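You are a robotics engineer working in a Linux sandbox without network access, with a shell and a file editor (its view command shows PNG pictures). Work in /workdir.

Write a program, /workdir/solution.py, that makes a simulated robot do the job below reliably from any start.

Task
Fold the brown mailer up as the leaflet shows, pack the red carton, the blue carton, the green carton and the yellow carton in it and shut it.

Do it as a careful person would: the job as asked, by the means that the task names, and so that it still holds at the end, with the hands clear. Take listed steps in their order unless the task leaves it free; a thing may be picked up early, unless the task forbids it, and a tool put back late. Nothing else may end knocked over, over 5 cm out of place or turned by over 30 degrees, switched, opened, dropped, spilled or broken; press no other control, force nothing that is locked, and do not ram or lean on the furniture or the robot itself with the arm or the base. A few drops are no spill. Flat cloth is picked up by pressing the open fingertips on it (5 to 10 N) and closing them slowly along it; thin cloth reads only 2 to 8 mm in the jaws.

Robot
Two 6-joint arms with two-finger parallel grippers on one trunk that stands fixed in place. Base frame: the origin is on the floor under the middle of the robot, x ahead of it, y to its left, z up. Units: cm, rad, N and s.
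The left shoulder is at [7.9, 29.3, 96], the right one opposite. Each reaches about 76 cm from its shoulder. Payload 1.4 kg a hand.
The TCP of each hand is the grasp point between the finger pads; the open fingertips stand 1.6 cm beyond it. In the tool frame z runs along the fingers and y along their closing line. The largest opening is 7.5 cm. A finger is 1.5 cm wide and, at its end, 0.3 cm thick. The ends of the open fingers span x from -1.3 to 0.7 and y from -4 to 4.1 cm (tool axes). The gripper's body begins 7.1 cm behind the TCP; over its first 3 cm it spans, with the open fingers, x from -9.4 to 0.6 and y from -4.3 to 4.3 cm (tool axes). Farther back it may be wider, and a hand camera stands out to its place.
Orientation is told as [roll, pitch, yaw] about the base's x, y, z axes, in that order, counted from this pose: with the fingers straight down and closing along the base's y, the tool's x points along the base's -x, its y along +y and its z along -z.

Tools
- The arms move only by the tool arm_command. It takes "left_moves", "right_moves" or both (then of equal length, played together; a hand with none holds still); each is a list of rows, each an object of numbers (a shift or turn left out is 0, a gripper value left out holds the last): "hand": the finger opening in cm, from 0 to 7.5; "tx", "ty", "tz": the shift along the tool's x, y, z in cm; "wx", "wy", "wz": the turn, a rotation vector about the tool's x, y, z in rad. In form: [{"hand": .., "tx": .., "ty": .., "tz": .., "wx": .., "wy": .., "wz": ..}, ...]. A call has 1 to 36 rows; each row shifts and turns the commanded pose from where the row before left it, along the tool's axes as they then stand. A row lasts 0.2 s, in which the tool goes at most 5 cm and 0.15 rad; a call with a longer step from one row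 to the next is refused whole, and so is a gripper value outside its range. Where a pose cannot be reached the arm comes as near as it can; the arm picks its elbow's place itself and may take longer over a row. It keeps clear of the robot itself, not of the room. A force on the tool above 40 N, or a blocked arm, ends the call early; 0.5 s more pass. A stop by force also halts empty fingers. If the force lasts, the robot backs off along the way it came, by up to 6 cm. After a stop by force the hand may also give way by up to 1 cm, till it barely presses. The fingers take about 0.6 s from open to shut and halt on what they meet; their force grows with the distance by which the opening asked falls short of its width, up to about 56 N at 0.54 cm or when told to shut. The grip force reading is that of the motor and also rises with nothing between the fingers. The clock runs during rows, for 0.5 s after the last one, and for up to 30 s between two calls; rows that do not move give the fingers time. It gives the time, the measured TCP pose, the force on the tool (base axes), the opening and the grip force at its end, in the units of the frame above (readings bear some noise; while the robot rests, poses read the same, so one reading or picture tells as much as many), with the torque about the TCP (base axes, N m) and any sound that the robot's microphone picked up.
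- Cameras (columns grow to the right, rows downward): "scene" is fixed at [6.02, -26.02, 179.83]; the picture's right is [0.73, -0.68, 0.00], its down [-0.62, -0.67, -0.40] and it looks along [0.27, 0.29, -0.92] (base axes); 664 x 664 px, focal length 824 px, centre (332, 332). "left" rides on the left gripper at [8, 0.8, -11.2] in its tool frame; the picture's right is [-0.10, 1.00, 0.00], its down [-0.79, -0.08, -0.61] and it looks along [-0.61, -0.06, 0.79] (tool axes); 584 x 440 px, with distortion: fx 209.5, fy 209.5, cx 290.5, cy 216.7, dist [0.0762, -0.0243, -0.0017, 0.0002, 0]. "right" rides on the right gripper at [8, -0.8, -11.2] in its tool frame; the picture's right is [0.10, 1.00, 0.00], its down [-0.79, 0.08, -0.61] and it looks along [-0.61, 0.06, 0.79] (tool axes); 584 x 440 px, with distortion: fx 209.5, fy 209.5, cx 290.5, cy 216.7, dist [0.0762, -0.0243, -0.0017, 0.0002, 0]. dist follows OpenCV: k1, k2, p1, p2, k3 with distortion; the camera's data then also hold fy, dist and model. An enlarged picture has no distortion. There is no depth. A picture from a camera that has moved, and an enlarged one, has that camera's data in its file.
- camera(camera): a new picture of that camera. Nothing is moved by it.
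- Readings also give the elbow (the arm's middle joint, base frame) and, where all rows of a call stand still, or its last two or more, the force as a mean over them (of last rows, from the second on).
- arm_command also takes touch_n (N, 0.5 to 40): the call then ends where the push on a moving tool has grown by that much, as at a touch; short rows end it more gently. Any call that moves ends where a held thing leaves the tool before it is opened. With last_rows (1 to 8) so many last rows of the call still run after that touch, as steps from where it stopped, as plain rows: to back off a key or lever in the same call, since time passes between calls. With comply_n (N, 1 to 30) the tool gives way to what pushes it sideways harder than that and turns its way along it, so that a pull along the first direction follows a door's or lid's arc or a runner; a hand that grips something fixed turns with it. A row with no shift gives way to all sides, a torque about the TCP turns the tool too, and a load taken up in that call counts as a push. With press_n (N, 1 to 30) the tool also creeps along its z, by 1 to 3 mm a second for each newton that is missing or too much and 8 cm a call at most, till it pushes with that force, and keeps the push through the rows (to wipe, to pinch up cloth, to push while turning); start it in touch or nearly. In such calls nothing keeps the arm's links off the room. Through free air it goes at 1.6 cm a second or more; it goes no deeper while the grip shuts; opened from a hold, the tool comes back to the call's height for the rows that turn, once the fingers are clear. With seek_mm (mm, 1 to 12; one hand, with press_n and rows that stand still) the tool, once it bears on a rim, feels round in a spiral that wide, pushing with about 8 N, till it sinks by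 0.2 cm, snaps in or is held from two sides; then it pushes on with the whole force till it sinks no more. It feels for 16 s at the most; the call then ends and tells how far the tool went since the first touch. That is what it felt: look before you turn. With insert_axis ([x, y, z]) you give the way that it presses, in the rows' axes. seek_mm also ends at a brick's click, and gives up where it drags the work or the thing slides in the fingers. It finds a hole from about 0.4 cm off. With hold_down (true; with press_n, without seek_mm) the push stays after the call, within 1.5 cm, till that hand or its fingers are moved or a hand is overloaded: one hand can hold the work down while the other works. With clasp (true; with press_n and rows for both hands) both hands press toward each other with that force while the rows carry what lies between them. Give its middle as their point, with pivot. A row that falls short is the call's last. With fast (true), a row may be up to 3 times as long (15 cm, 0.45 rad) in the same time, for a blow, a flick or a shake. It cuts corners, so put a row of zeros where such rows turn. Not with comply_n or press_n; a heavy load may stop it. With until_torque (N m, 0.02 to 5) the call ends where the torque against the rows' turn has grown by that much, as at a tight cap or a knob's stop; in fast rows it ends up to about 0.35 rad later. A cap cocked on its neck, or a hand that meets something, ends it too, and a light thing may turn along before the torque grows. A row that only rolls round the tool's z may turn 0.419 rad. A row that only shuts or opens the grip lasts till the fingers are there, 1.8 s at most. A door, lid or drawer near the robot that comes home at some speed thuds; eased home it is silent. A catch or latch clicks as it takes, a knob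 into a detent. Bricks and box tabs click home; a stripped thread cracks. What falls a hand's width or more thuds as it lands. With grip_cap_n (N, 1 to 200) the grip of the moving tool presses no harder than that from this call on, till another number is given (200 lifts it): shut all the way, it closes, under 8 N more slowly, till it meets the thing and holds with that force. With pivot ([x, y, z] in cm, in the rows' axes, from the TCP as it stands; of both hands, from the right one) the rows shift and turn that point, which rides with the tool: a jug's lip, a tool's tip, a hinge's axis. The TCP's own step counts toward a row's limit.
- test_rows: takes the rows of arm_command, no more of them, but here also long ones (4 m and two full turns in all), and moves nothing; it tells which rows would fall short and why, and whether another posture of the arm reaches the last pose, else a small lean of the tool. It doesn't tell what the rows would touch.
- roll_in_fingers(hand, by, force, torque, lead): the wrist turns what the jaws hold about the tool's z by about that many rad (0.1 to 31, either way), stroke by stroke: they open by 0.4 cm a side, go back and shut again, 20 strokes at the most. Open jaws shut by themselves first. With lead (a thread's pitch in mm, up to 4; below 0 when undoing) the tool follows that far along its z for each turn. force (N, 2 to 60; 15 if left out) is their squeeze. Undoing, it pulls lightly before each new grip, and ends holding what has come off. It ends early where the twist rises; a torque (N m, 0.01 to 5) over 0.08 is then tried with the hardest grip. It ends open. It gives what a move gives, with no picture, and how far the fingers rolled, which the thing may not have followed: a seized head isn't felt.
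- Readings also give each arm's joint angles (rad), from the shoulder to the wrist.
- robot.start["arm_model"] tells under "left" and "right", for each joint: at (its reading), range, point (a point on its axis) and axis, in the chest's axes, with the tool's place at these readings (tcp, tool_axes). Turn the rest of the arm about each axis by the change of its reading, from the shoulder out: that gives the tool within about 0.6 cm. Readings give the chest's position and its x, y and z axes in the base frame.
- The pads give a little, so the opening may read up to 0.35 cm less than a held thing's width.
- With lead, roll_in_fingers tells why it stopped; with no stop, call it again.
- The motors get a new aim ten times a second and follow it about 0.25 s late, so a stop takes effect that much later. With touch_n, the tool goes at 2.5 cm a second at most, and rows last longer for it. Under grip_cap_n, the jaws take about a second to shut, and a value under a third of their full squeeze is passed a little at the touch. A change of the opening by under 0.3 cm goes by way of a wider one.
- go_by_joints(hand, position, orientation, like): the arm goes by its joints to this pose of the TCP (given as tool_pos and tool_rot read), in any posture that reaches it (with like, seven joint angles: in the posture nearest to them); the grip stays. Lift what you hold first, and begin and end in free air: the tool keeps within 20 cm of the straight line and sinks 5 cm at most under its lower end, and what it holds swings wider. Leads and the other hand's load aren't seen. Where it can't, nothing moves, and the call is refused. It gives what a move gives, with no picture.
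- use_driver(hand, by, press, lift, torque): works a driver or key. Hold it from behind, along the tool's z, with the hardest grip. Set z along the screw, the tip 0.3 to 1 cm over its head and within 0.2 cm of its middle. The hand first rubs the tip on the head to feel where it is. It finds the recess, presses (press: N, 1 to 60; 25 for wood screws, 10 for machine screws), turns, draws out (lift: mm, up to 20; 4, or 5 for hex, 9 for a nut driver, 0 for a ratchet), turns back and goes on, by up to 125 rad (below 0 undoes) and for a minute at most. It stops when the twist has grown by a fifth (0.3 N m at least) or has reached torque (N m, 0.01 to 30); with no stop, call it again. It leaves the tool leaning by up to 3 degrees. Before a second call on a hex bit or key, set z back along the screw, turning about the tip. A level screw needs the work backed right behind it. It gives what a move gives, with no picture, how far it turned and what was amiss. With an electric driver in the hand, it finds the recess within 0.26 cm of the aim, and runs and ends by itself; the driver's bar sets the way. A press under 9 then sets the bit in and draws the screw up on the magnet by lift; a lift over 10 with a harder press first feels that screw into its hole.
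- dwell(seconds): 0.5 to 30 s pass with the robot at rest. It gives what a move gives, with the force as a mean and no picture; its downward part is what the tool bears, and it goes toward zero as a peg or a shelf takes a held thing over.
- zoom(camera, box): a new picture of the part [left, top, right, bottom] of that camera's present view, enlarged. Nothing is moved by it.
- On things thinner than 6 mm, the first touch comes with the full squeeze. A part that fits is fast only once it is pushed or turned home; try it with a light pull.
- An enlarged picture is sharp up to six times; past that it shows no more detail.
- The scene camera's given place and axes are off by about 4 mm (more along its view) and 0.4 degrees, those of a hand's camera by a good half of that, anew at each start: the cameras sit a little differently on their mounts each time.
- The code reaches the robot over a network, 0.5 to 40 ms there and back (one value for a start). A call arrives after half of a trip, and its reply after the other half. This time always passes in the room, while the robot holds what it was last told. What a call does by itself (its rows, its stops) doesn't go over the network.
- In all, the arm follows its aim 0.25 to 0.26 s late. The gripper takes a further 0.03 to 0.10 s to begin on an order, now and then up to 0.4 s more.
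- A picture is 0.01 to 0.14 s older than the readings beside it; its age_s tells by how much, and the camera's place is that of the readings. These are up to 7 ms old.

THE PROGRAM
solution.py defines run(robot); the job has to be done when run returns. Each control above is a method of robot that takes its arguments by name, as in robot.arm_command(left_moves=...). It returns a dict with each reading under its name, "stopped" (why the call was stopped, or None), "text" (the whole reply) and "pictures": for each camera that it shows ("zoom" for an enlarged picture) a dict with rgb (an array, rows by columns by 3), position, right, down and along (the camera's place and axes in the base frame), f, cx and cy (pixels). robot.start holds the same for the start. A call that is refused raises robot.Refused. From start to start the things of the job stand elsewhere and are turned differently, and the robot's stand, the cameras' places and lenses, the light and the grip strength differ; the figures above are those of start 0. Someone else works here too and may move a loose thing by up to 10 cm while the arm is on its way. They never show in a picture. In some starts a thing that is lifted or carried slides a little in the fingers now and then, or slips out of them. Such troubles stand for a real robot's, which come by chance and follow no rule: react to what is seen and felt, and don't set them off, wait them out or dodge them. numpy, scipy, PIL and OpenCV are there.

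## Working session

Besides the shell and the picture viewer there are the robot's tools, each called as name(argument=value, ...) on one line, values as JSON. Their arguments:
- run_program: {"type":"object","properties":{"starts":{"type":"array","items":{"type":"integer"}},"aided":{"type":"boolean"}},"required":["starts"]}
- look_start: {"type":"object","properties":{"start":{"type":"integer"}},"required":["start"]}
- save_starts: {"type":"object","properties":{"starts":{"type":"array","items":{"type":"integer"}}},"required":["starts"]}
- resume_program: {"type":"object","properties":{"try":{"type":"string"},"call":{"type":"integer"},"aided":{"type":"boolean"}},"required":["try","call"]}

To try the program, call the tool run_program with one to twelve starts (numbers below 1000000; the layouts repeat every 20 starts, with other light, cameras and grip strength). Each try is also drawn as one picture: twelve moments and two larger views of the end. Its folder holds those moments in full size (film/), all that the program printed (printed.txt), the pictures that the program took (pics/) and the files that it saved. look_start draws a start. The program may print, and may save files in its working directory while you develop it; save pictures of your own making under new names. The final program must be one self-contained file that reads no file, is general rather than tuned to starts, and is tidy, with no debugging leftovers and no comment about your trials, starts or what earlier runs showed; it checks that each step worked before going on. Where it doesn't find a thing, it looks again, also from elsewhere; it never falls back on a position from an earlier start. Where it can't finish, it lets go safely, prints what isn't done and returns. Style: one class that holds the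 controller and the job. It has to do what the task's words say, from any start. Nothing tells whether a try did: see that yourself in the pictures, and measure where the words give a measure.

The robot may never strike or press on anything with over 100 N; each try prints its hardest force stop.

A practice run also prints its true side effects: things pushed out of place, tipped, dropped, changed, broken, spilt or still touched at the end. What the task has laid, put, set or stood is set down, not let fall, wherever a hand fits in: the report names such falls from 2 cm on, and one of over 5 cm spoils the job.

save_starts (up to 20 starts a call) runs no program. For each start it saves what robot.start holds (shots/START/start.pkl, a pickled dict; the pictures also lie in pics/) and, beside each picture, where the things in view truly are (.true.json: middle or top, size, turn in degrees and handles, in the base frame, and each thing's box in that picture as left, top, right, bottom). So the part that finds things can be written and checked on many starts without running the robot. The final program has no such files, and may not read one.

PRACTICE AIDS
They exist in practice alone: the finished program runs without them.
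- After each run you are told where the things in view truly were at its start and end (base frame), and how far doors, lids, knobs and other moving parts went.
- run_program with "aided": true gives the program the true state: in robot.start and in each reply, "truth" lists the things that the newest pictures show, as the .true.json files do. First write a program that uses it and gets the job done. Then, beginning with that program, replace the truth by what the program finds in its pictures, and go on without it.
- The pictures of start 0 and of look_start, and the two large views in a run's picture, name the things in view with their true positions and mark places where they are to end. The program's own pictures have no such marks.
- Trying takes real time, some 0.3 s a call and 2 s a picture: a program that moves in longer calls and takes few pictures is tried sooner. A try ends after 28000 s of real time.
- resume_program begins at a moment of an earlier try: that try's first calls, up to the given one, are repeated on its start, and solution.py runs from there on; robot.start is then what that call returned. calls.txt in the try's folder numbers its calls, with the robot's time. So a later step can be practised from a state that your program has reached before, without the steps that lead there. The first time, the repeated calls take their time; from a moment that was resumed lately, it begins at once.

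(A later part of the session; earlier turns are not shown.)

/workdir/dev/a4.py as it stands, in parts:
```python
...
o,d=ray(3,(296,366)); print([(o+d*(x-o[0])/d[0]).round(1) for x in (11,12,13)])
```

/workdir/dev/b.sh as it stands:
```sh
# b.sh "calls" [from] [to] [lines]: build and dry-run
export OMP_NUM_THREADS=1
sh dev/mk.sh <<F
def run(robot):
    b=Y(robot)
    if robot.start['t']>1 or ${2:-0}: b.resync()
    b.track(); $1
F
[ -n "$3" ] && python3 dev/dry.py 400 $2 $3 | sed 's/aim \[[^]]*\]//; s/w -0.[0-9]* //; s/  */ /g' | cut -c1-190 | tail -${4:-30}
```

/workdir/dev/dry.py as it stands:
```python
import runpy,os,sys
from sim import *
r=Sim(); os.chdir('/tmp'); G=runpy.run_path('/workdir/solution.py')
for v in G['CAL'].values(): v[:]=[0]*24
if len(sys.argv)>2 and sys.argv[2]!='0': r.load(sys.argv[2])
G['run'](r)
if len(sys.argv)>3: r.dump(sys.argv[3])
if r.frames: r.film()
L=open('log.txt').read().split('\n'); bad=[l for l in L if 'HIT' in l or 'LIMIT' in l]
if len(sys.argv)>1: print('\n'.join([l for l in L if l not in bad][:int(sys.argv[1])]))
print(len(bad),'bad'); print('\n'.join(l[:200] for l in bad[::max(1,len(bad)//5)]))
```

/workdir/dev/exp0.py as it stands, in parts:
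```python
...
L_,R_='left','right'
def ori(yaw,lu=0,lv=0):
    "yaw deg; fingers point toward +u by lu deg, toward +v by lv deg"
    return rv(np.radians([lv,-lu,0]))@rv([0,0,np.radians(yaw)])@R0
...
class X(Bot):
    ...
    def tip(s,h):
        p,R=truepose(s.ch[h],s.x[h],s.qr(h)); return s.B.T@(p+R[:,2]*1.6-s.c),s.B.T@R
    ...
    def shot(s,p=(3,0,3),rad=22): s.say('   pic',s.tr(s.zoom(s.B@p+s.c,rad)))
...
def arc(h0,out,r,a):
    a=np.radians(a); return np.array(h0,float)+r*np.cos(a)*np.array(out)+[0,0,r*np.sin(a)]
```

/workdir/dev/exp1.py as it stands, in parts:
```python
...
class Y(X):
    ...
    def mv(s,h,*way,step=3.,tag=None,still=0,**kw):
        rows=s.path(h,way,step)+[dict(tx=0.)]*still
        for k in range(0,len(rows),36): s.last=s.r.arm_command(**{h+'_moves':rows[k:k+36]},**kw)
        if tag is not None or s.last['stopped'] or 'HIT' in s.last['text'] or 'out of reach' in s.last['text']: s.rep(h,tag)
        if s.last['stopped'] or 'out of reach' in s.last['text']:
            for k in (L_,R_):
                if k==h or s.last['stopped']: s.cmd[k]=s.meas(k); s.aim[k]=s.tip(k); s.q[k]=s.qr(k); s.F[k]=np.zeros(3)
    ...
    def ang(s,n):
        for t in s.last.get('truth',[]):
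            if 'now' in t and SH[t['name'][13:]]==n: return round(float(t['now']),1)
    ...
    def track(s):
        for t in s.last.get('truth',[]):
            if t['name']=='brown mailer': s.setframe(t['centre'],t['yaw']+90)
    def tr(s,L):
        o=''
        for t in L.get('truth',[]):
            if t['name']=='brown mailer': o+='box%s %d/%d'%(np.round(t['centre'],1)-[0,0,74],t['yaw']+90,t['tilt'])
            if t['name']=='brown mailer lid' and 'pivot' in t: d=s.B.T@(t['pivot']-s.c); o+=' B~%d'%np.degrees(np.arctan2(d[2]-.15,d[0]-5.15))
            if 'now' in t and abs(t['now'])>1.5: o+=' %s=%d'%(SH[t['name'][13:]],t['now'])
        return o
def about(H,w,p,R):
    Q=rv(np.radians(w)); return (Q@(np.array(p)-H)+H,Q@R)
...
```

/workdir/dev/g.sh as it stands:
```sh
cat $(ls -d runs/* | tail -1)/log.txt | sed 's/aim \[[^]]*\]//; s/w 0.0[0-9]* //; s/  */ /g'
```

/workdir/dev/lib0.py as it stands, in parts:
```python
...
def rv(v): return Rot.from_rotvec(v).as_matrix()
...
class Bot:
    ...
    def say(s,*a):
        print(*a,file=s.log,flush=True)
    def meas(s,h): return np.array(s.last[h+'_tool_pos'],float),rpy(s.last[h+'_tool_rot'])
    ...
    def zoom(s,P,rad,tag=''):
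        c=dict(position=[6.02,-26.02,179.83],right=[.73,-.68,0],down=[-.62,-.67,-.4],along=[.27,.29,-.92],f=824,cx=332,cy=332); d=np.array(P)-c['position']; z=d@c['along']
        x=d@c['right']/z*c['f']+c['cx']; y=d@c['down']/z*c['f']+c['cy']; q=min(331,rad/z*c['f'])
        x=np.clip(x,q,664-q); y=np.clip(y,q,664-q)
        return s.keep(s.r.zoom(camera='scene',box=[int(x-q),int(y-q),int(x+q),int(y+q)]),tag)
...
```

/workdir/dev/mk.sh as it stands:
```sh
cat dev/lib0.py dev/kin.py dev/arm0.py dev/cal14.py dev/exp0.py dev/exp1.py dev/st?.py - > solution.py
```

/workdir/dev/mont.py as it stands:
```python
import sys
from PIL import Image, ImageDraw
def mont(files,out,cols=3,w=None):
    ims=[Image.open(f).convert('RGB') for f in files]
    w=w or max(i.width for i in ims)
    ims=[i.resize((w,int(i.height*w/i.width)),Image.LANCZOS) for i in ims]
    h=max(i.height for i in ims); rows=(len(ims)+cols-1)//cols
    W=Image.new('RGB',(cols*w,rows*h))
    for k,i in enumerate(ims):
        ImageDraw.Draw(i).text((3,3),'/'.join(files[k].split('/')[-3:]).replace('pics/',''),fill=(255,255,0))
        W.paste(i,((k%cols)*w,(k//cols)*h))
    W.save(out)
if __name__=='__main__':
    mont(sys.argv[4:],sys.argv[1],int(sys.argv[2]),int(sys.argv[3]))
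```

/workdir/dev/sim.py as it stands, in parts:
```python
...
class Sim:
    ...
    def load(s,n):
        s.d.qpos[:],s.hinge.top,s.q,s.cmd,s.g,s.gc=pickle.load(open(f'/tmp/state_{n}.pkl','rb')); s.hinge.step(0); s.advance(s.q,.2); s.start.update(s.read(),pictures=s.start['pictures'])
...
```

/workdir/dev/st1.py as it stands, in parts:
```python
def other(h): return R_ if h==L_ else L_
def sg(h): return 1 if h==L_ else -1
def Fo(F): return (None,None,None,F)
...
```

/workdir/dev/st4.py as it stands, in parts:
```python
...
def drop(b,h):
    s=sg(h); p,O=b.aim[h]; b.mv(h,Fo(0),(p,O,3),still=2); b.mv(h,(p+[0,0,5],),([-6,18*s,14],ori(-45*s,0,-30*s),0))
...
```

```bash
cd /workdir
cat > dev/st5.py <<'E'
def QS(s,lean,lu): return rv([0,-np.radians(lu),0])@ori(0,0,-lean*s)
def SA(s,u,lu,H,r,a,lean,F):
    n=np.array([0,-s*np.sin(np.radians(a)),np.cos(np.radians(a))]); return (arc([u,H[0]*s,H[1]],[0,s,0],r,a)-.35*n,QS(s,lean,lu),None,n*F)
def lidpose(s,th,v=6.2):
    return about([5.15,0,.15],[0,90-th,0],[5.15,v*s,8+(v-6.2)*.36],ori(-90*s,0,-70*s))
def lidhold(b,h,th):
    s=sg(h); b.track()
    b.mv(h,([-2,20*s,13],ori(-90*s,0,-55*s),5),lidpose(s,th,15)); b.mv(h,lidpose(s,th),step=2); b.mv(h,(None,None,0),still=3,tag='lidpinch')
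    b.mv(h,*[lidpose(s,t) for t in np.linspace(th,91,4)],Fo([0,0,-8]),step=.7,tag='lidhold')
def lift(b,h,u=1):
    o=other(h); s=sg(h); b.track(); G,OG=b.aim[o]
    b.mv(h,([u,24*s,6],QS(s,45,0),0)); p,R=about([0,-8.83*s,0],[3*s,0,0],G,OG)
    b.mv(o,Fo(0),(p+[0,0,1.5],R),step=1,tag='lifted')
    b.mv(h,([u,22*s,.5],),([u,18.5*s,.5],),step=1.5); b.mv(o,(G,OG),Fo([0,0,-8]),step=1,tag='down'); b.track()
def two(s,P,Q,lu=0):
    "pads at P (inner) and Q (outer), left-hand coordinates"
    P=np.array(P)*[1,s,1]; Q=np.array(Q)*[1,s,1]; g=np.linalg.norm(Q-P); y=(Q-P)/g*s; z=np.array([np.tan(np.radians(lu)),0,-1]); z-=y*(z@y); z/=np.linalg.norm(z)
    return (P+Q)/2,np.array([np.cross(y,z),y,z]).T,min(g,7.5)
def side(b,h,u=-2.3,lu=18,front=True):
    o=other(h); s=sg(h); b.track()
    A=lambda *a,lu=lu:SA(s,u,lu,*a)
    b.mv(h,*[A((8.83,.15),9.5,a,l,1.5,lu=lu*a/60) for a,l in ((20,45),(40,45),(60,40))],step=1,tag='o60')
    b.mv(h,*[A((8.83,.15),9.5,a,l,1.5) for a,l in ((78,30),(95,25))],step=1,tag='o95'); b.shot()
    b.mv(h,A((8.83,5.65),4.2,120,30,2.5),step=.7,tag='t120')
    T=[(145,(-3,9.5,5)),(148,(-7,9.6,5)),(150,(-7.6,7.5,4.8)),(150,(-5.5,7.5,4.6)),(170,(-5.5,7.5,4.6)),(188,(-5.5,7.5,4)),(190,(-6.2,9.4,4)),(192,(-4.5,9.7,3.6)),(195,(-2.3,9.2,3.2))]
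    if not front: T=[(145,(u,9.3,5)),(170,(u,9.2,4)),(195,(u,9.2,3.2))]
    for a,Q in T+[(210,(u,9.1,2.8)),(225,(u,9.1,2.5)),(240,(u,9.1,2.3)),(255,(u,9.1,2.1))]:
        P,_,_,F=SA(1,u,0,(8.83,5.65),4.2,a,0,2.5) if a<=180 else SA(1,u,0,(8.2,5.65),3.6,a,0,2.5)
        for k in range(3):
            b.mv(h,(*two(s,P,Q,lu),F*[1,0,1]),step=.7,tag='a%d'%a)
            if not b.last['stopped']: break
        if a in (188,): b.shot()
    R=QS(s,0,lu); b.mv(h,([u,8.5*s,2.2],R,1.1,0),still=2,tag='1.1'); b.mv(h,([u,8.5*s,2.2],R,.6),still=2,tag='.6')
    b.mv(h,Fo(0),(None,None,3),still=2,tag='open'); b.mv(h,([u-3,8.5*s,9],),([-6,18*s,14],),tag='off'); b.shot()
def stage5(b): drop(b,R_); lidhold(b,R_,b.ang('B') or 65); b.shot(); lift(b,L_); side(b,L_)
E
sh dev/b.sh "stage5(b)" 4 5 45 | grep -v pic | cut -c1-170
```

```text
lidpinch 11.9 r at [ 7.06 -6.23 7.71] F [ 7.7 -3.4 -1.7] w 0.27 box[35.9 -1.4 0.2] 0/0 F=72 B=75 Lfe=78 Lbe=70 Rfe=69 Rbe=72
lidhold 14.2 r at [ 4.88 -6.24 7.92] F [ 5.2 -2. 6.7] w 0.27 box[35.3 -1.4 0.2] 0/0 F=72 B=86 Lid=3 Lfe=78 Lbe=70 Rfe=69 Rbe=72
lifted 17.4 r at [ 5.73 -6.7 9.35] F [ 6.4 -0.2 -2.8] w 0.27 box[36. -1.5 1.2] 0/7 F=72 B=83 Lfe=78 Lbe=70 Rfe=69 Rbe=72
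down 20.6 r at [ 5.46 -6.33 7.88] F [-3.9 -1. 9.1] w 0.27 box[35.5 -1.4 0.2] 0/0 F=72 B=88 Lid=2 Lfe=78 Lbe=70 Lo=8 Lt=4 Li=4 Rfe=69 Rbe=72
o60 23.7 l at [-2.51 13.68 8.37] F [ 6.7 2.6 -2.1] box[35.5 -1.4 0.2] 0/0 F=72 B=87 Lid=3 Lfe=78 Lbe=85 Lo=57 Lt=4 Li=3 Rfe=69 Rbe=72
o95 25.4 l at [-2.42 8.23 9.74] F [-4.9 5.6 1. ] box[35.5 -1.4 0.2] 0/0 F=71 B=87 Lid=3 Lfe=90 Lbe=89 Lo=90 Lt=6 Li=5 Rfe=69 Rbe=72
t120 26.3 l at [-2.37 7.4 9.3 ] F [-0.7 2. 4.4] box[35.5 -1.5 0.2] 0/0 F=71 B=87 Lid=2 Lfe=91 Lbe=89 Lo=90 Lt=15 Li=10 Rfe=69 Rbe=72
a145 27.8 l at [-3.06 7.76 6.41] F [0.5 2.7 7.7] w 5.2 box[35.5 -1.5 0.2] 0/0 F=72 B=87 Lid=3 Lfe=93 Lbe=89 Lo=90 Lt=49 Li=8 Rfe=69 Rbe=72
a148 29.9 l at [-4.49 7.46 6.71] F [-2.8 6.4 3.8] w 7.03 box[35.5 -1.5 0.2] 0/0 F=72 B=87 Lid=3 Lfe=92 Lbe=89 Lo=89 Lt=50 Li=8 Rfe=69 Rbe=72
a150 31.2 l at [-4.76 6.66 6.5 ] F [1.2 1.6 6.8] w 6.58 box[35.5 -1.5 0.2] 0/0 F=72 B=87 Lid=3 Lfe=93 Lbe=89 Lo=90 Lt=51 Li=8 Rfe=69 Rbe=72
a150 32.5 l at [-4.2 6.93 5.91] F [-1.9 0. 7.6] w 5.18 box[35.5 -1.5 0.2] 0/0 F=84 B=87 Lid=3 Lfe=89 Lbe=89 Lo=90 Lt=57 Li=7 Rfe=69 Rbe=72
a170 33.8 l at [-3.95 6.41 5.57] F [-5.3 4. 4.2] w 4.73 box[35.6 -1.5 0.2] 0/0 F=88 B=87 Lid=3 Lfe=89 Lbe=89 Lo=90 Lt=73 Li=8 Rfe=69 Rbe=72
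a188 34.7 l at [-4.06 6.18 4.68] F [-5.5 4. 3.7] w 4.59 box[35.6 -1.5 0.2] 0/0 F=87 B=87 Lid=3 Lfe=89 Lbe=89 Lo=88 Lt=90 Li=8 Rfe=69 Rbe=72
a190 35.8 l at [-3.86 6.69 4.82] F [-4.9 3.5 2.9] w 6.34 box[35.6 -1.5 0.2] 0/0 F=81 B=87 Lid=3 Lfe=88 Lbe=89 Lo=87 Lt=89 Li=8 Rfe=69 Rbe=72
a192 37.1 l at [-3.05 7.07 4.49] F [ 4.4 -5.6 0.5] w 5.79 box[35.6 -1.5 0.2] 0/0 F=82 B=87 Lid=3 Lfe=88 Lbe=89 Lo=86 Lt=92 Li=9 Rfe=69 Rbe=72
a195 38.6 l at [-1.99 6.94 4.24] F [-1.4 -0.5 6.1] w 4.93 box[35.6 -1.5 0.2] 0/0 F=83 B=87 Lid=3 Lfe=89 Lbe=89 Lo=87 Lt=94 Li=9 Rfe=69 Rbe=72
a210 39.3 l at [-2.04 6.91 3.64] F [-3.4 4.8 5.2] w 4.42 box[35.6 -1.5 0.2] 0/0 F=85 B=87 Lid=3 Lfe=89 Lbe=89 Lo=89 Lt=101 Li=12 Rfe=69 Rbe=72
a225 40.2 l at [-2.07 7.08 3.08] F [-3. 4. 4.3] w 3.81 box[35.6 -1.5 0.2] 0/0 F=86 B=87 Lid=2 Lfe=89 Lbe=89 Lo=90 Lt=105 Li=23 Rfe=69 Rbe=72
a240 41.1 l at [-2.11 7.41 2.62] F [-2.8 4. 3.2] w 3.05 box[35.6 -1.5 0.2] 0/0 F=85 B=87 Lid=2 Lfe=89 Lbe=89 Lo=90 Lt=103 Li=40 Rfe=69 Rbe=72
a255 41.8 l at [-2.13 7.83 2.29] F [-2.6 4. 2.7] w 2.2 box[35.6 -1.5 0.2] 0/0 F=85 B=87 Lid=2 Lfe=89 Lbe=89 Lo=89 Lt=102 Li=57 Rfe=69 Rbe=72
1.1 42.9 l at [-2.14 8.35 2.25] F [-3.1 5.3 1.1] w 1.13 box[35.6 -1.5 0.2] 0/0 F=84 B=87 Lid=2 Lfe=89 Lbe=89 Lo=89 Lt=96 Li=80 Rfe=69 Rbe=72
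.6 44.0 l at [-2.31 8.48 2.23] F [-1.5 2.3 1.1] w 0.87 box[35.4 -1.5 0.2] 0/0 F=84 B=86 Lid=3 Lfe=89 Lbe=89 Lo=89 Lt=95 Li=84 Rfe=69 Rbe=72
open 45.3 l at [-2.24 8.03 2.26] F [-1.7 1.7 0.6] w 3.01 box[35.5 -1.5 0.2] 0/0 F=83 B=86 Lid=3 Lfe=89 Lbe=89 Lo=88 Lt=87 Li=69 Rfe=69 Rbe=72
off 47.2 l at [-5.7 17.91 14.05] F [ 4.6 -5.4 0.5] w 3.0 box[35.5 -1.5 0.2] 0/0 F=72 B=86 Lid=3 Lfe=78 Lbe=82 Lo=43 Lt=54 Li=42 Rfe=69 Rbe=72

0 bad
```

resume_program(try="026_start14", call=92, aided=true)

```text
start 14: the program ran to its end; ended at 260 s after 36 calls; force stops 0; side effects: mailer lid is still touched; mailer right dust is still touched; picture: runs/029_start14/film.png
truly, at the start (base frame, cm): brown mailer middle [33.5, 0.3, 74.1], turned -83.0 degrees; red carton middle [50.5, 20.3, 75.0], turned -134.0 degrees; brown mailer inside top [33.9, 0.3, 74.3], turned -83.0 degrees; blue carton middle [49.8, -21.6, 75.0], turned 89.0 degrees; green carton middle [58.0, 20.4, 75.0], turned 83.0 degrees; yellow carton middle [55.6, -16.1, 75.0], turned -110.0 degrees; brown mailer right inner wall middle [35.6, -17.3, 74.1], turned to -0.0 degrees (shut 90.0, open 0.0); brown mailer left inner wall middle [31.3, 17.8, 74.1], turned to -0.0 degrees (shut 90.0, open 0.0); brown mailer right wall top middle [35.3, -14.3, 74.1], turned to -0.0 degrees (shut 90.0, open 0.0); brown mailer right front ear middle [27.1, -11.3, 74.1], turned to -0.0 degrees (shut 90.0, open 0.0); brown mailer left wall top middle [31.7, 14.8, 74.1], turned to -0.0 degrees (shut 90.0, open 0.0); brown mailer right outer wall middle [34.9, -11.3, 74.1], turned to -0.0 degrees (shut 90.0, open 0.0)
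truly, at the end (base frame, cm): brown mailer middle [36.0, -0.2, 74.2], turned -92.0 degrees; red carton middle [50.9, 20.4, 75.0], turned -131.0 degrees; brown mailer inside top [36.4, -0.2, 74.3], turned -92.0 degrees; blue carton middle [50.5, -21.6, 75.0], turned 76.0 degrees; green carton middle [58.0, 20.4, 75.0], turned 83.0 degrees; yellow carton middle [55.6, -16.1, 75.0], turned -110.0 degrees; brown mailer right lid wing middle [41.3, -10.1, 84.7], turned to 0.6 degrees (shut 90.0, open 0.0); brown mailer right back ear middle [38.9, -9.6, 76.9], turned to 69.9 degrees (shut 90.0, open 0.0); brown mailer lid middle [41.7, -0.4, 84.6], turned to 5.5 degrees (shut 90.0, open 0.0); brown mailer back wall middle [41.4, -0.4, 76.9], turned to 84.6 degrees (shut 90.0, open 0.0); brown mailer right front ear middle [32.3, -8.8, 77.1], turned to 81.9 degrees (shut 90.0, open 0.0); brown mailer right outer wall middle [35.5, -11.8, 74.2], turned to 0.6 degrees (shut 90.0, open 0.0); brown mailer right wall top middle [35.4, -14.8, 74.2], turned to -0.1 degrees (shut 90.0, open 0.0); brown mailer tuck flap middle [41.6, -0.4, 92.0], turned to 0.7 degrees (shut 90.0, open 0.0); brown mailer left inner wall middle [36.4, 9.8, 80.6], turned to 41.2 degrees (shut 90.0, open 0.0); brown mailer left wall top middle [36.5, 12.0, 78.8], turned to 52.6 degrees (shut 90.0, open 0.0)
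truly, parts that move: brown mailer right inner wall turns from 90 (shut) to 0 (open) degrees: -0 at the start, -0 to 0.4 on the way, 0.4 at the end; brown mailer left inner wall turns from 90 (shut) to 0 (open) degrees: -0 at the start, -0 to 80.5 on the way, 41.2 at the end; brown mailer right wall top turns from 90 (shut) to 0 (open) degrees: -0 at the start, -0.4 to -0 on the way, -0.1 at the end; brown mailer right front ear turns from 90 (shut) to 0 (open) degrees: -0 at the start, -0 to 82 on the way, 81.9 at the end; brown mailer left wall top turns from 90 (shut) to 0 (open) degrees: -0 at the start, -0.3 to 92.7 on the way, 52.6 at the end; brown mailer right outer wall turns from 90 (shut) to 0 (open) degrees: -0 at the start, -0 to 0.9 on the way, 0.6 at the end; brown mailer front wall turns from 90 (shut) to 0 (open) degrees: 80.7 at the start, 79.9 to 92.7 on the way, 83.5 at the end; brown mailer right back ear turns from 90 (shut) to 0 (open) degrees: 70 at the start, 69.9 to 70 on the way, 69.9 at the end
```

```bash
cd /workdir; sh dev/g.sh | sed 's/the commanded pose is now the measured one//; s/Rfe=8. //; s/Rbe=7. //' | cut -c1-230; python3 dev/mont.py dev/m.png 4 400 $(ls $(ls -d runs/* | tail -1)/pics/*.png | grep -v /000_ | tail -4)
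```

```text
lidpinch 219.5 r at [ 8.36 -6.39 6.85] F [ 4.3 -1.2 0.5] w 0.24 box[36.6 -0.1 0.2] -1/0 B~65 B=65 Lfe=82
lidhold 221.9 r at [ 4.3 -6.51 7.21] F [0.7 0.7 5.1] w 0.24 box[35.2 0.1 0.2] -2/0 B~99 Lid=4 B=84 Rfe=81
 pic box[35.2 0.1 0.2] -2/0 B~99 Lid=4 B=84 Rfe=81
lifted 225.5 r at [ 6.54 -6.91 9.1 ] F [ 3.1 0.3 -2.6] w 0.24 box[36.6 0. 1.4] -2/8 B~80 B=82 Rfe=81
down 228.8 r at [ 6.65 -6.78 7.37] F [-2.1 -4.5 6.8] w 0.24 box[36.8 -0.4 0.2] -2/1 Li=4 Lt=4 B~74 Lo=5 B=90 Rfe=81
o60 231.8 l at [-2.75 13.59 8.51] F [ 3.6 2.4 -1.7] box[36. -0.3 0.2] -2/0 Rw=1 Li=7 Lt=10 B~92 Lid=6 Lo=56 Lfe=82 B=84
o95 233.5 l at [-2.16 7.89 10.04] F [-2.3 2.2 0.4] box[36. -0.3 0.1] -2/0 Rw=1 Li=6 Lt=10 B~92 Lid=6 Lfe=90 Lo=90 B=84 Lbe=90
 pic box[36. -0.3 0.1] -2/0 Rw=1 Li=6 Lt=10 B~92 Lid=6 Lfe=90 Lo=90 B=84 Lbe=90
t120 234.5 l at [-2.45 7.41 9.34] F [-0.1 1.5 2.5] box[36. -0.3 0.1] -2/0 Li=11 Rw=1 Lt=15 Lfe=90 Lo=90 B~92 Lid=6 Lbe=90 B=84
a145 236.0 l at [-3.8 7.75 6.2 ] F [-2. 1.2 4.2] w 5.16 box[36. -0.3 0.1] -2/0 Rw=1 Lt=48 Li=11 Lfe=90 Lo=90 Lbe=89 B~92 Lid=6 B=84
a148 238.4 l at [-4.86 7.33 6.52] F [ 0.6 -0.4 1. ] w 7.07 box[36. -0.3 0.1] -2/0 Rw=1 Li=10 Lt=51 Lfe=89 Lo=90 B~92 Lid=6 F=79 Lbe=89 B=84
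a150 239.7 l at [-5.48 6.59 6.19] F [0.4 0.4 2.9] w 6.57 box[36. -0.3 0.1] -2/0 Rw=1 Li=10 Lfe=90 Lt=53 Lo=90 F=79 B~92 Lid=6 B=84 Lbe=90
a150 241.2 l at [-4.93 7.21 5.42] F [-1.3 1.4 3.2] w 5.2 box[36. -0.3 0.1] -2/0 Rw=1 Lfe=90 Li=9 Lt=59 Lo=90 F=89 B~92 Lid=6 Lbe=90 B=84
a170 242.5 l at [-4.41 6.9 5.31] F [-3.9 2.8 1.9] w 4.7 box[36.2 -0.2 0.2] -3/1 Li=17 Lfe=89 Lt=68 Lo=90 F=92 B~90 Lid=5 Lbe=89 B=85
a188 244.0 l at [-4.59 6.68 4.57] F [-3.6 3. 2.2] w 4.63 box[36.3 -0.2 0.1] -3/0 Lfe=89 Li=29 Lt=69 Lo=90 F=91 B~90 Lid=5 Lbe=89 B=85
 pic box[36.3 -0.2 0.1] -3/0 Lfe=89 Li=29 Lt=69 Lo=90 F=91 B~90 Lid=5 Lbe=89 B=85
a190 245.2 l at [-4.21 6.85 4.82] F [-2.1 1.5 2. ] w 6.34 box[36.3 -0.1 0.2] -3/0 Lfe=89 Li=23 Lt=73 Lo=88 F=83 B~90 Lid=5 Lbe=89 B=85
a192 246.5 l at [-3.97 7.68 4.16] F [-0.2 -0.9 1.6] w 5.84 box[36.3 -0.1 0.1] -3/0 Lfe=88 Li=26 Lt=82 Lo=83 Lbe=88 F=82 B~90 Lid=5 B=85
a195 248.0 l at [-2.81 7.46 3.84] F [-2.9 0.6 2.3] w 4.94 box[36.3 -0.1 0.1] -3/0 Lfe=89 Lt=84 Li=24 Lo=88 Lbe=89 F=82 B~90 Lid=5 B=85
a210 249.3 l at [-2.77 7.39 3.3 ] F [-0.5 1.9 3.1] w 4.36 box[36.3 -0.1 0.1] -3/0 Lfe=90 Lt=87 Li=32 Lo=88 Lbe=89 F=82 B~90 Lid=5 B=85
a225 251.1 l at [-2.7 7.8 2.8] F [-2. 4.8 0.9] w 3.08 box[36.2 -0.2 0.2] -3/0 Lfe=89 Lt=91 Li=51 Lo=88 Lbe=89 B~91 Lid=5 F=83 B=85
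a240 252.7 l at [-2.6 7.9 2.55] F [-2.5 4. 1.5] w 2.91 box[36.2 -0.2 0.1] -3/0 Lfe=89 Li=55 Lt=91 Lo=88 Lbe=89 B~91 Lid=5 F=83 B=85
a255 254.1 l at [-2.55 8.26 2.39] F [0.6 0.9 1.2] w 1.97 box[36.2 -0.2 0.1] -3/0 Lfe=89 Li=69 Lo=88 Lt=92 Lbe=89 B~91 Lid=5 F=84 B=85
1.1 255.3 l at [-2.54 8.28 2.41] F [-3.3 6.2 3.5] w 1.8 box[36.2 -0.2 0.1] -3/0 Lfe=89 Li=78 Lo=90 Lt=85 Lbe=89 B~91 Lid=4 F=83 B=85
.6 256.4 l at [-2.54 8.3 2.41] F [-2.9 6.2 3.3] w 1.75 box[36.2 -0.2 0.1] -3/0 Lfe=89 Li=80 Lo=90 Lt=83 Lbe=89 B~91 Lid=4 F=83 B=85
open 257.9 l at [-2.5 8.17 2.38] F [-0.8 1.6 2.9] w 3.03 box[36.2 -0.2 0.1] -3/0 Lfe=89 Li=70 Lo=88 Lt=82 Lbe=89 Rbe=69 B~91 Lid=4 F=83 B=85
off 259.9 l at [-5.57 17.77 13.97] F [ 2.6 -1.1 0.3] w 3.03 box[36. -0.2 0.2] -2/0 Rbe=69 B~92 Lid=5 B=84 Li=41 Lt=52
 pic box[36. -0.2 0.2] -2/0 Rbe=69 B~92 Lid=5 B=84 Li=41 Lt=52
```

```bash
cd /workdir; python3 - <<'E'
import json,glob
T=json.load(open(glob.glob('shots/14/pics/*scene.true.json')[0]))
T=T if isinstance(T,list) else T['things']
for t in T:
    if 'right' in t['name'] or 'carton' in t['name']: continue
    print({k:v for k,v in t.items() if k not in('box','px','pixels')})
E
tail -12 runs/029*/calls.txt
```

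```text
{'name': 'brown mailer', 'centre': [33.5, 0.3, 74.1], 'size': [17.6, 10.3, 0.3], 'yaw': -83.0, 'tilt': 0, 'foot_top_z': [74.0, 74.3]}
{'name': 'brown mailer inside', 'top': [33.9, 0.3, 74.3], 'size': [13.2, 7.6], 'yaw': -83.0}
{'name': 'brown mailer left inner wall', 'centre': [31.3, 17.8, 74.1], 'handles': [[31.1, 19.7, 74.1]], 'moves': 'turns', 'axis': [0.99, 0.12, 0.0], 'pivot': [31.6, 15.2, 74.1], 'now': -0.0, 'shut_open': [90.0, 0.0]}
{'name': 'brown mailer left wall top', 'centre': [31.7, 14.8, 74.1], 'moves': 'turns', 'axis': [0.99, 0.12, 0.0], 'pivot': [31.7, 14.5, 74.1], 'now': -0.0, 'shut_open': [90.0, 0.0]}
117 245.2 s arm_command
118 246.5 s arm_command
119 248.0 s arm_command
120 249.3 s arm_command
121 251.1 s arm_command
122 252.7 s arm_command
123 254.1 s arm_command
124 255.3 s arm_command
125 256.4 s arm_command
126 257.9 s arm_command
127 259.9 s arm_command
128 259.9 s zoom
```

```bash
cd /workdir; cat > dev/st6.py <<'E'
def hzoom(b,h,P,rad):
    c=b.r.camera(camera=h)['pictures'][h]; p,R=b.tip(h); m=b.meas(h); d=m[1]@R.T@(np.array(P)-p+R[:,2]*1.6)+m[0]-c['position']; z=d@c['along']
    x=d@c['right']/z*c['f']+c['cx']; y=d@c['down']/z*c['f']+c['cy']; q=rad/z*c['f']
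    b.say('   pic',b.tr(b.r.zoom(camera=h,box=[int(max(0,x-q*1.33)),int(max(0,y-q)),int(min(584,x+q*1.33)),int(min(440,y+q))])))
def probe(b):
    h=L_; s=1; u=-2.3; R=QS(1,0,18)
    b.mv(R_,(None,None,5),still=2); b.mv(R_,lidpose(-1,88,15),([0,-15,10],),([1.5,-3,7],ori(100,0,35),7.5),tag='look'); look=lambda:hzoom(b,R_,[0,8,3],5); look()
    b.track(); b.mv(h,([u,8.3,2.3],R,2.4),tag='open')
    b.mv(h,([u,8.4,2.5],R,1.8),([u,8.5,3],R,1.2),([u,8.5,3.3],R,.7),step=.15,still=2,tag='up'); look()
    b.mv(h,([u,8.5,3],R,2.4),([u,8.5,1.2],),tag='low'); b.mv(h,(None,None,0),still=3,tag='shut'); look()
    for l in (10,20,-10,0): b.mv(h,(None,QS(1,l,18)),step=.5,tag='lean%d'%l)
    look(); b.mv(h,(None,None,3),still=2,tag='open'); b.mv(h,([u-3,8.5*s,9],),([-6,18*s,14],),tag='off'); look()
E
sh dev/b.sh "probe(b)"
```

```text
(no output)
```

resume_program(try="029_start14", call=125, aided=true)

```text
start 14: the program ran to its end; ended at 277 s after 24 calls; force stops 0; side effects: none; picture: runs/030_start14/film.png
truly, at the start (base frame, cm): brown mailer middle [33.5, 0.3, 74.1], turned -83.0 degrees; red carton middle [50.5, 20.3, 75.0], turned -134.0 degrees; brown mailer inside top [33.9, 0.3, 74.3], turned -83.0 degrees; blue carton middle [49.8, -21.6, 75.0], turned 89.0 degrees; green carton middle [58.0, 20.4, 75.0], turned 83.0 degrees; yellow carton middle [55.6, -16.1, 75.0], turned -110.0 degrees; brown mailer right inner wall middle [35.6, -17.3, 74.1], turned to -0.0 degrees (shut 90.0, open 0.0); brown mailer left inner wall middle [31.3, 17.8, 74.1], turned to -0.0 degrees (shut 90.0, open 0.0); brown mailer right wall top middle [35.3, -14.3, 74.1], turned to -0.0 degrees (shut 90.0, open 0.0); brown mailer right front ear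 middle [27.1, -11.3, 74.1], turned to -0.0 degrees (shut 90.0, open 0.0); brown mailer left wall top middle [31.7, 14.8, 74.1], turned to -0.0 degrees (shut 90.0, open 0.0); brown mailer right outer wall middle [34.9, -11.3, 74.1], turned to -0.0 degrees (shut 90.0, open 0.0)
truly, at the end (base frame, cm): brown mailer middle [27.3, 4.6, 79.1], turned -89.0 degrees; red carton middle [50.9, 20.4, 75.0], turned -131.0 degrees; brown mailer inside top [27.6, 4.6, 78.8], turned -89.0 degrees; green carton middle [58.0, 20.4, 75.0], turned 83.0 degrees; yellow carton middle [55.6, -16.1, 75.0], turned -110.0 degrees; brown mailer right front ear middle [29.5, -4.3, 83.4], turned to 76.9 degrees (shut 90.0, open 0.0); brown mailer left front ear middle [29.1, 13.4, 83.3], turned to 82.9 degrees (shut 90.0, open 0.0); brown mailer right back ear middle [31.5, -4.6, 76.3], turned to 69.5 degrees (shut 90.0, open 0.0); brown mailer right lid wing middle [39.5, -4.8, 74.2], turned to -0.5 degrees (shut 90.0, open 0.0); brown mailer left wall top middle [31.5, 16.9, 80.4], turned to 49.3 degrees (shut 90.0, open 0.0); brown mailer left inner wall middle [32.6, 14.3, 80.6], turned to 63.4 degrees (shut 90.0, open 0.0); brown mailer right outer wall middle [27.7, -7.0, 79.1], turned to 1.0 degrees (shut 90.0, open 0.0); brown mailer left outer wall middle [29.2, 15.2, 79.7], turned to 51.7 degrees (shut 90.0, open 0.0); brown mailer right wall top middle [27.8, -10.1, 79.2], turned to 0.9 degrees (shut 90.0, open 0.0); brown mailer lid middle [39.2, 4.9, 74.2], turned to -1.1 degrees (shut 90.0, open 0.0); brown mailer front wall middle [28.4, 4.7, 85.3], turned to 78.2 degrees (shut 90.0, open 0.0)
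truly, parts that move: brown mailer right inner wall turns from 90 (shut) to 0 (open) degrees: -0 at the start, -0 to 0.4 on the way, 0.4 at the end; brown mailer left inner wall turns from 90 (shut) to 0 (open) degrees: -0 at the start, -0 to 111.8 on the way, 63.4 at the end; brown mailer right wall top turns from 90 (shut) to 0 (open) degrees: -0 at the start, -0.4 to 0.9 on the way, 0.9 at the end; brown mailer right front ear turns from 90 (shut) to 0 (open) degrees: -0 at the start, -0 to 82 on the way, 76.9 at the end; brown mailer left wall top turns from 90 (shut) to 0 (open) degrees: -0 at the start, -0.3 to 92.7 on the way, 49.3 at the end; brown mailer right outer wall turns from 90 (shut) to 0 (open) degrees: -0 at the start, -0 to 1 on the way, 1 at the end; brown mailer front wall turns from 90 (shut) to 0 (open) degrees: 80.7 at the start, 78.2 to 92.7 on the way, 78.2 at the end; brown mailer right back ear turns from 90 (shut) to 0 (open) degrees: 70 at the start, 69.5 to 70 on the way, 69.5 at the end
```

```bash
cd /workdir; sh dev/g.sh | sed 's/the commanded pose is now the measured one//; s/Rfe=8. //; s/Rbe=[67]. //' | cut -c1-230; python3 dev/mont.py dev/m.png 3 560 $(ls $(ls -d runs/* | tail -1)/pics/*zoom.png | grep -v /000_ | tail -5)
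```

```text
look 262.0 r at [ 1.36 -2.49 7.22] F [-2.7 -2.2 1.4] w 7.5 box[36.3 -0.3 0.2] -1/0 Lfe=89 Li=111 Lo=90 Lt=68 Lbe=89 B~80 Lid=-2 B=82 Rfe=81
 pic box[36.3 -0.3 0.2] -1/0 Lfe=89 Li=111 Lo=90 Lt=68 Lbe=89 B~80 Lid=-2 B=82 Rfe=81
open 263.3 l at [-2.26 8.24 2.42] F [-0.6 2.3 3. ] w 2.38 box[36.3 0. 0.1] -1/0 Lfe=89 Li=90 Lo=88 Lt=68 Lbe=89 B~82 Lid=-1 B=81 Rfe=81
up 265.9 l at [-2.44 8.56 3.01] F [ 0.4 0.3 -2.8] w 0.87 box[35.9 -0.4 0.6] -1/2 Lfe=89 Li=110 Lo=89 Lt=69 Lbe=89 B~83 B=81 Rfe=81
 pic box[35.9 -0.4 0.6] -1/2 Lfe=89 Li=110 Lo=89 Lt=69 Lbe=89 B~83 B=81 Rfe=81
low 266.9 l at [-2.52 8.58 1.33] F [-0.3 0.1 3.5] w 2.37 box[36.1 0.3 0.1] -1/0 Lfe=89 Li=92 Lo=88 Lt=70 Lbe=89 B~82 Lid=-1 B=80 F=82
shut 268.6 l at [-2.36 8.55 1.32] F [-3.2 1.4 3.9] w 0.81 box[36.3 -0.5 0.2] -1/0 Lfe=89 Lo=89 Li=110 Lt=69 Lbe=89 B~81 B=80 Rfe=81
 pic box[36.3 -0.5 0.2] -1/0 Lfe=89 Lo=89 Li=110 Lt=69 Lbe=89 B~81 B=80 Rfe=81
lean10 269.9 l at [-2.36 8.8 1.29] F [-1.2 -0.4 10.6] w 0.81 box[36.3 -0.4 1.4] -1/8 Lfe=89 Lo=89 Li=110 Lt=69 Lbe=89 B=80 B~82 Lid=-5
lean20 271.0 l at [-2.27 8.92 1.26] F [-1. -0.8 11. ] w 0.87 box[36.3 -0.1 2.6] -2/16 Lfe=89 Lo=89 Li=111 Lt=68 Lbe=89 B=80 F=82
lean-10 273.1 l at [-2.11 7.76 1.35] F [-2.3 2.7 2.3] w 0.85 ['left hand out of reach, approached as far as the arm can: row 8 (row 8: the arm would meet the other arm; short by 0.1 cm and 0.052 rad)'] box[36.7 -1.2 0.2] 0/1 Lfe=8
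lean0 273.9 l at [-2.03 7.87 1.35] F [-0.1 0.5 2.6] w 0.85 box[36.7 -1.2 0.2] 0/1 Lfe=89 Lo=90 Li=110 Lt=70 Lbe=89 B~78 Lid=-1 B=81 F=82 Rbe=69
 pic box[36.7 -1.2 0.2] 0/1 Lfe=89 Lo=90 Li=110 Lt=70 Lbe=89 B~78 Lid=-1 B=81 F=82 Rbe=69
open 275.3 l at [-2.1 7.96 1.31] F [ 0.2 -1.2 2.3] w 3.03 box[36.5 -0.2 0.1] -1/0 Lfe=89 Li=89 Lo=88 Lt=67 Lbe=89 B~79 F=82 B=81
off 277.2 l at [-5.83 18.11 14.11] F [ 1.9 -2.6 0.5] w 2.96 box[27.3 4.6 5.1] 1/75 Rfe=76 Lfe=82 Lt=49 Li=63 Lo=51 B~179
 pic box[27.3 4.6 5.1] 1/75 Rfe=76 Lfe=82 Lt=49 Li=63 Lo=51 B~179
```

View /workdir/dev/m.png

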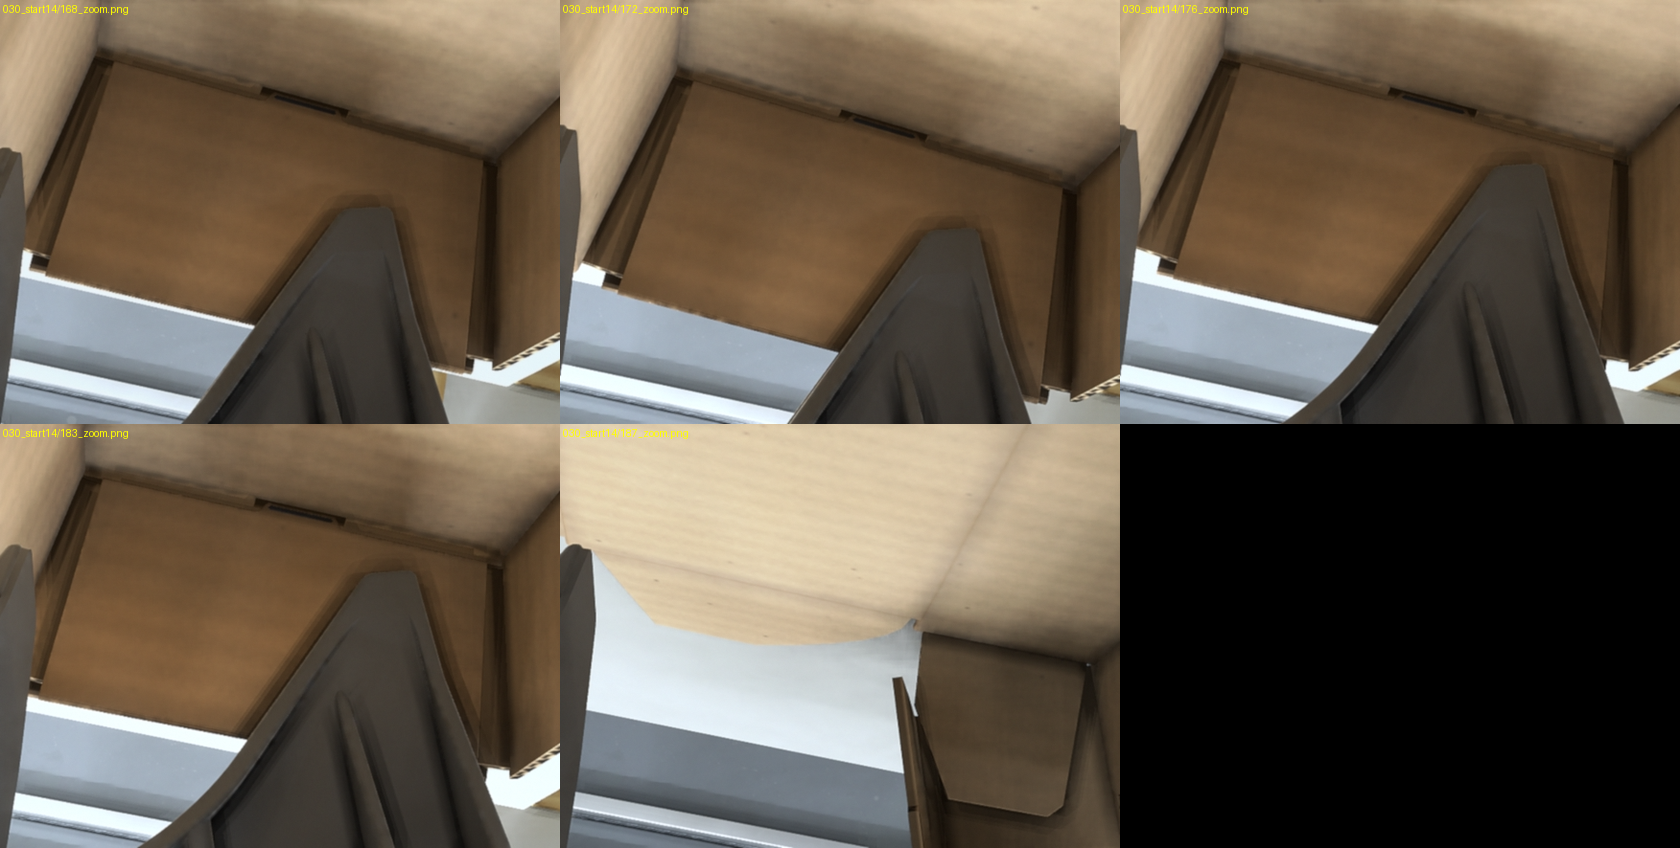

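```bash
cd /workdir
cat >> dev/st6.py <<'E'
def probe(b):
    h=L_; s=1; u=-2.3; R=QS(1,0,18)
    p,O=b.aim[R_]; b.mv(R_,about([5.15,0,.15],[0,-3,0],p,O),Fo([-1,0,-3]),tag='B')
    b.mv(h,([u,7.8,2.3],R,2.6),([u,7.8,1.4],),tag='open')
    b.mv(h,([u,8.5,1.4],R,0),step=.2,still=3,grip_cap_n=12,tag='shut'); b.mv(h,Fo(0),still=10,tag='wait')
    b.mv(R_,Fo(0),(None,None,5),still=2,tag='rel'); b.mv(R_,lidpose(-1,88,15),([-8,-12,10],ori(90,0,50),0),([-8,2,4.8],),tag='front'); b.track()
    for f in (0,3,6): b.mv(R_,([-5.7,2,4.8],None,None,[f,0,0]),step=1,still=1,tag='F%d'%f)
    b.mv(R_,([-8,2,4.8],None,None,0),([-8,-3,9],),([1.5,-4,7],ori(100,0,40),7.5),tag='look'); look=lambda:hzoom(b,R_,[0,8,3],5); look()
    for f in (12,22,30): b.mv(h,Fo([0,0,-f]),still=3,tag='down%d'%f)
    look(); b.mv(h,Fo(0),(None,None,1.3),still=2,tag='1.3'); b.mv(h,(None,None,3),still=2,tag='open'); look()
E
sh dev/b.sh "probe(b)"
```

```text
(no output)
```

resume_program(try="029_start14", call=125, aided=true)

```text
start 14: the program ran to its end; ended at 284 s after 23 calls; force stops 0; side effects: mailer right dust is still touched; picture: runs/031_start14/film.png
truly, at the start (base frame, cm): brown mailer middle [33.5, 0.3, 74.1], turned -83.0 degrees; red carton middle [50.5, 20.3, 75.0], turned -134.0 degrees; brown mailer inside top [33.9, 0.3, 74.3], turned -83.0 degrees; blue carton middle [49.8, -21.6, 75.0], turned 89.0 degrees; green carton middle [58.0, 20.4, 75.0], turned 83.0 degrees; yellow carton middle [55.6, -16.1, 75.0], turned -110.0 degrees; brown mailer right inner wall middle [35.6, -17.3, 74.1], turned to -0.0 degrees (shut 90.0, open 0.0); brown mailer left inner wall middle [31.3, 17.8, 74.1], turned to -0.0 degrees (shut 90.0, open 0.0); brown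 mailer right wall top middle [35.3, -14.3, 74.1], turned to -0.0 degrees (shut 90.0, open 0.0); brown mailer right front ear middle [27.1, -11.3, 74.1], turned to -0.0 degrees (shut 90.0, open 0.0); brown mailer left wall top middle [31.7, 14.8, 74.1], turned to -0.0 degrees (shut 90.0, open 0.0); brown mailer right outer wall middle [34.9, -11.3, 74.1], turned to -0.0 degrees (shut 90.0, open 0.0)
truly, at the end (base frame, cm): brown mailer middle [36.7, -0.1, 74.2], turned -90.0 degrees; red carton middle [50.9, 20.4, 75.0], turned -131.0 degrees; brown mailer inside top [37.1, -0.1, 74.3], turned -90.0 degrees; blue carton middle [50.5, -21.6, 75.0], turned 76.0 degrees; green carton middle [58.0, 20.4, 75.0], turned 83.0 degrees; yellow carton middle [55.6, -16.1, 75.0], turned -110.0 degrees; brown mailer left front ear middle [33.9, 8.4, 76.7], turned to 89.5 degrees (shut 90.0, open 0.0); brown mailer left outer wall middle [36.7, 8.7, 76.9], turned to 89.5 degrees (shut 90.0, open 0.0); brown mailer left inner wall middle [36.7, 8.0, 77.1], turned to 98.2 degrees (shut 90.0, open 0.0); brown mailer left wall top middle [36.7, 8.4, 79.7], turned to 81.0 degrees (shut 90.0, open 0.0); brown mailer left back ear middle [39.9, 8.4, 77.0], turned to 89.4 degrees (shut 90.0, open 0.0); brown mailer right back ear middle [39.9, -9.4, 76.9], turned to 69.9 degrees (shut 90.0, open 0.0); brown mailer right front ear middle [33.8, -8.9, 76.7], turned to 81.8 degrees (shut 90.0, open 0.0); brown mailer right lid wing middle [42.9, -9.8, 84.6], turned to 0.2 degrees (shut 90.0, open 0.0); brown mailer lid middle [42.9, -0.2, 84.6], turned to -1.6 degrees (shut 90.0, open 0.0); brown mailer front wall middle [31.6, -0.1, 76.9], turned to 91.2 degrees (shut 90.0, open 0.0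)
truly, parts that move: brown mailer right inner wall turns from 90 (shut) to 0 (open) degrees: -0 at the start, -0 to -0 on the way, -0 at the end; brown mailer left inner wall turns from 90 (shut) to 0 (open) degrees: -0 at the start, -0 to 112.5 on the way, 98.2 at the end; brown mailer right wall top turns from 90 (shut) to 0 (open) degrees: -0 at the start, -0 to -0 on the way, -0 at the end; brown mailer right front ear turns from 90 (shut) to 0 (open) degrees: -0 at the start, -0 to 81.9 on the way, 81.8 at the end; brown mailer left wall top turns from 90 (shut) to 0 (open) degrees: -0 at the start, -0 to 83.6 on the way, 81 at the end; brown mailer right outer wall turns from 90 (shut) to 0 (open) degrees: -0 at the start, -0 to 0.7 on the way, 0.7 at the end; brown mailer left front ear turns from 90 (shut) to 0 (open) degrees: 89.8 at the start, 89.4 to 90.1 on the way, 89.5 at the end; brown mailer left outer wall turns from 90 (shut) to 0 (open) degrees: 90.4 at the start, 89.5 to 90.4 on the way, 89.5 at the end
```

```bash
cd /workdir; sh dev/g.sh | sed 's/the commanded pose is now the measured one//; s/Rfe=8. //; s/Rbe=[67]. //' | cut -c1-230; python3 dev/mont.py dev/m.png 3 500 $(ls $(ls -d runs/* | tail -1)/pics/*zoom.png | grep -v /000_ | tail -5)
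```

```text
B 258.8 r at [ 5.09 -6.56 7.3 ] F [ 5.3 -0.9 3. ] w 0.23 box[36. -0.3 0.1] -3/0 Lfe=89 Li=112 Lo=90 Lt=67 B~88 Lid=5 F=83 B=87 Rfe=81
open 259.8 l at [-2.15 7.79 1.81] F [-1.8 2.6 5.3] w 2.64 box[36.1 -0.2 0.2] -3/0 Lfe=89 Li=85 Lo=89 Lt=72 F=82 B~88 Lid=4 B=87 Rfe=81
shut 261.7 l at [-1.88 8.63 1.61] F [-1.9 2.4 7.4] w 0.93 box[36.1 -0.3 0.1] -3/0 Lfe=89 Li=110 Lo=90 Lt=69 B~88 Lid=4 F=82 B=88 Rfe=81
wait 264.5 l at [-1.86 8.66 1.61] F [-3.4 2.9 5.9] w 0.92 box[36.1 -0.3 0.1] -3/0 Lfe=89 Li=110 Lo=90 Lt=69 B~88 Lid=4 F=82 B=88 Rfe=81
rel 266.0 r at [ 5.06 -6.48 7.32] F [-0.9 0.1 -0.2] w 5.01 box[36.1 -0.3 0.1] -3/0 Lfe=89 Li=110 Lo=90 Lt=69 B~88 F=82 B=88 Rfe=81
front 269.4 r at [-8.43 1.75 4.6 ] F [-1.3 -0.6 1.9] box[36.1 -0.3 0.1] -3/0 Lfe=89 Li=110 Lo=90 Lt=69 F=82 B=88 B~88 Rbe=69
F0 270.7 r at [-5.91 2.1 5. ] F [-4.3 -1.6 2.7] box[36.1 -0.3 0.1] -3/0 Lfe=89 Li=110 Lo=90 Lt=69 F=87 B=88 B~88 Rbe=69
F3 271.6 r at [-5.3 2.11 4.96] F [-5.9 -3.4 2.8] box[36.2 -0.3 0.1] -2/0 Lfe=89 Li=110 Lo=90 Lt=70 F=91 B=88 B~87 Rbe=69
F6 272.6 r at [-4.38 1.9 4.96] F [-5.1 -2.1 3. ] box[37. -0.2 0.2] 0/0 Lfe=89 Li=109 Lo=90 Lt=70 F=91 B=88 B~78 Rbe=69
look 275.1 r at [ 1.29 -3.72 7.02] F [-3.4 -0.9 0.7] w 7.48 box[37. -0.3 0.1] 0/0 Lfe=89 Li=109 Lo=90 Lt=70 B~76 F=91 B=85
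 pic box[37. -0.3 0.1] 0/0 Lfe=89 Li=109 Lo=90 Lt=70 Lbe=89 B~76 F=91
down12 276.9 l at [-1.77 8.66 1.47] F [ 3.6 -0.1 12. ] w 0.93 box[37. -0.3 0.1] 0/0 Lfe=89 Li=105 Lo=89 Lt=75 Lbe=89 B~76 F=91
down22 278.7 l at [-1.94 8.82 1.26] F [ 3.1 -1.6 15.4] w 0.94 ['heard: click'] box[37. -0.3 0.2] 0/0 Lfe=89 Li=99 Lo=89 Lt=81 Lbe=89 B~76 F=91
down30 280.2 l at [-2.15 8.99 0.9 ] F [ 2.2 -1.8 16.3] w 0.94 box[37. -0.3 0.2] 0/0 Lfe=89 Lo=89 Li=98 Lt=81 Lbe=89 B~77 F=91
 pic box[37. -0.3 0.2] 0/0 Lfe=89 Lo=89 Li=98 Lt=81 Lbe=89 B~77 F=91
1.3 283.1 l at [-2.36 8.71 1.28] F [ 0.5 -0.8 -1.4] w 1.31 box[36.7 -0.1 0.2] 0/0 Lfe=89 Lo=89 Li=98 Lt=81 Lbe=89 B~79 Lid=-1 F=91
open 284.4 l at [-2.41 8.68 1.29] F [ 1. -0.2 -2.4] w 3.01 box[36.7 -0.1 0.2] 0/0 Lfe=89 Lo=89 Li=98 Lt=81 Lbe=89 B~79 Lid=-1 F=91
 pic box[36.7 -0.1 0.2] 0/0 Lfe=89 Lo=89 Li=98 Lt=81 Lbe=89 B~79 Lid=-1 F=91
```

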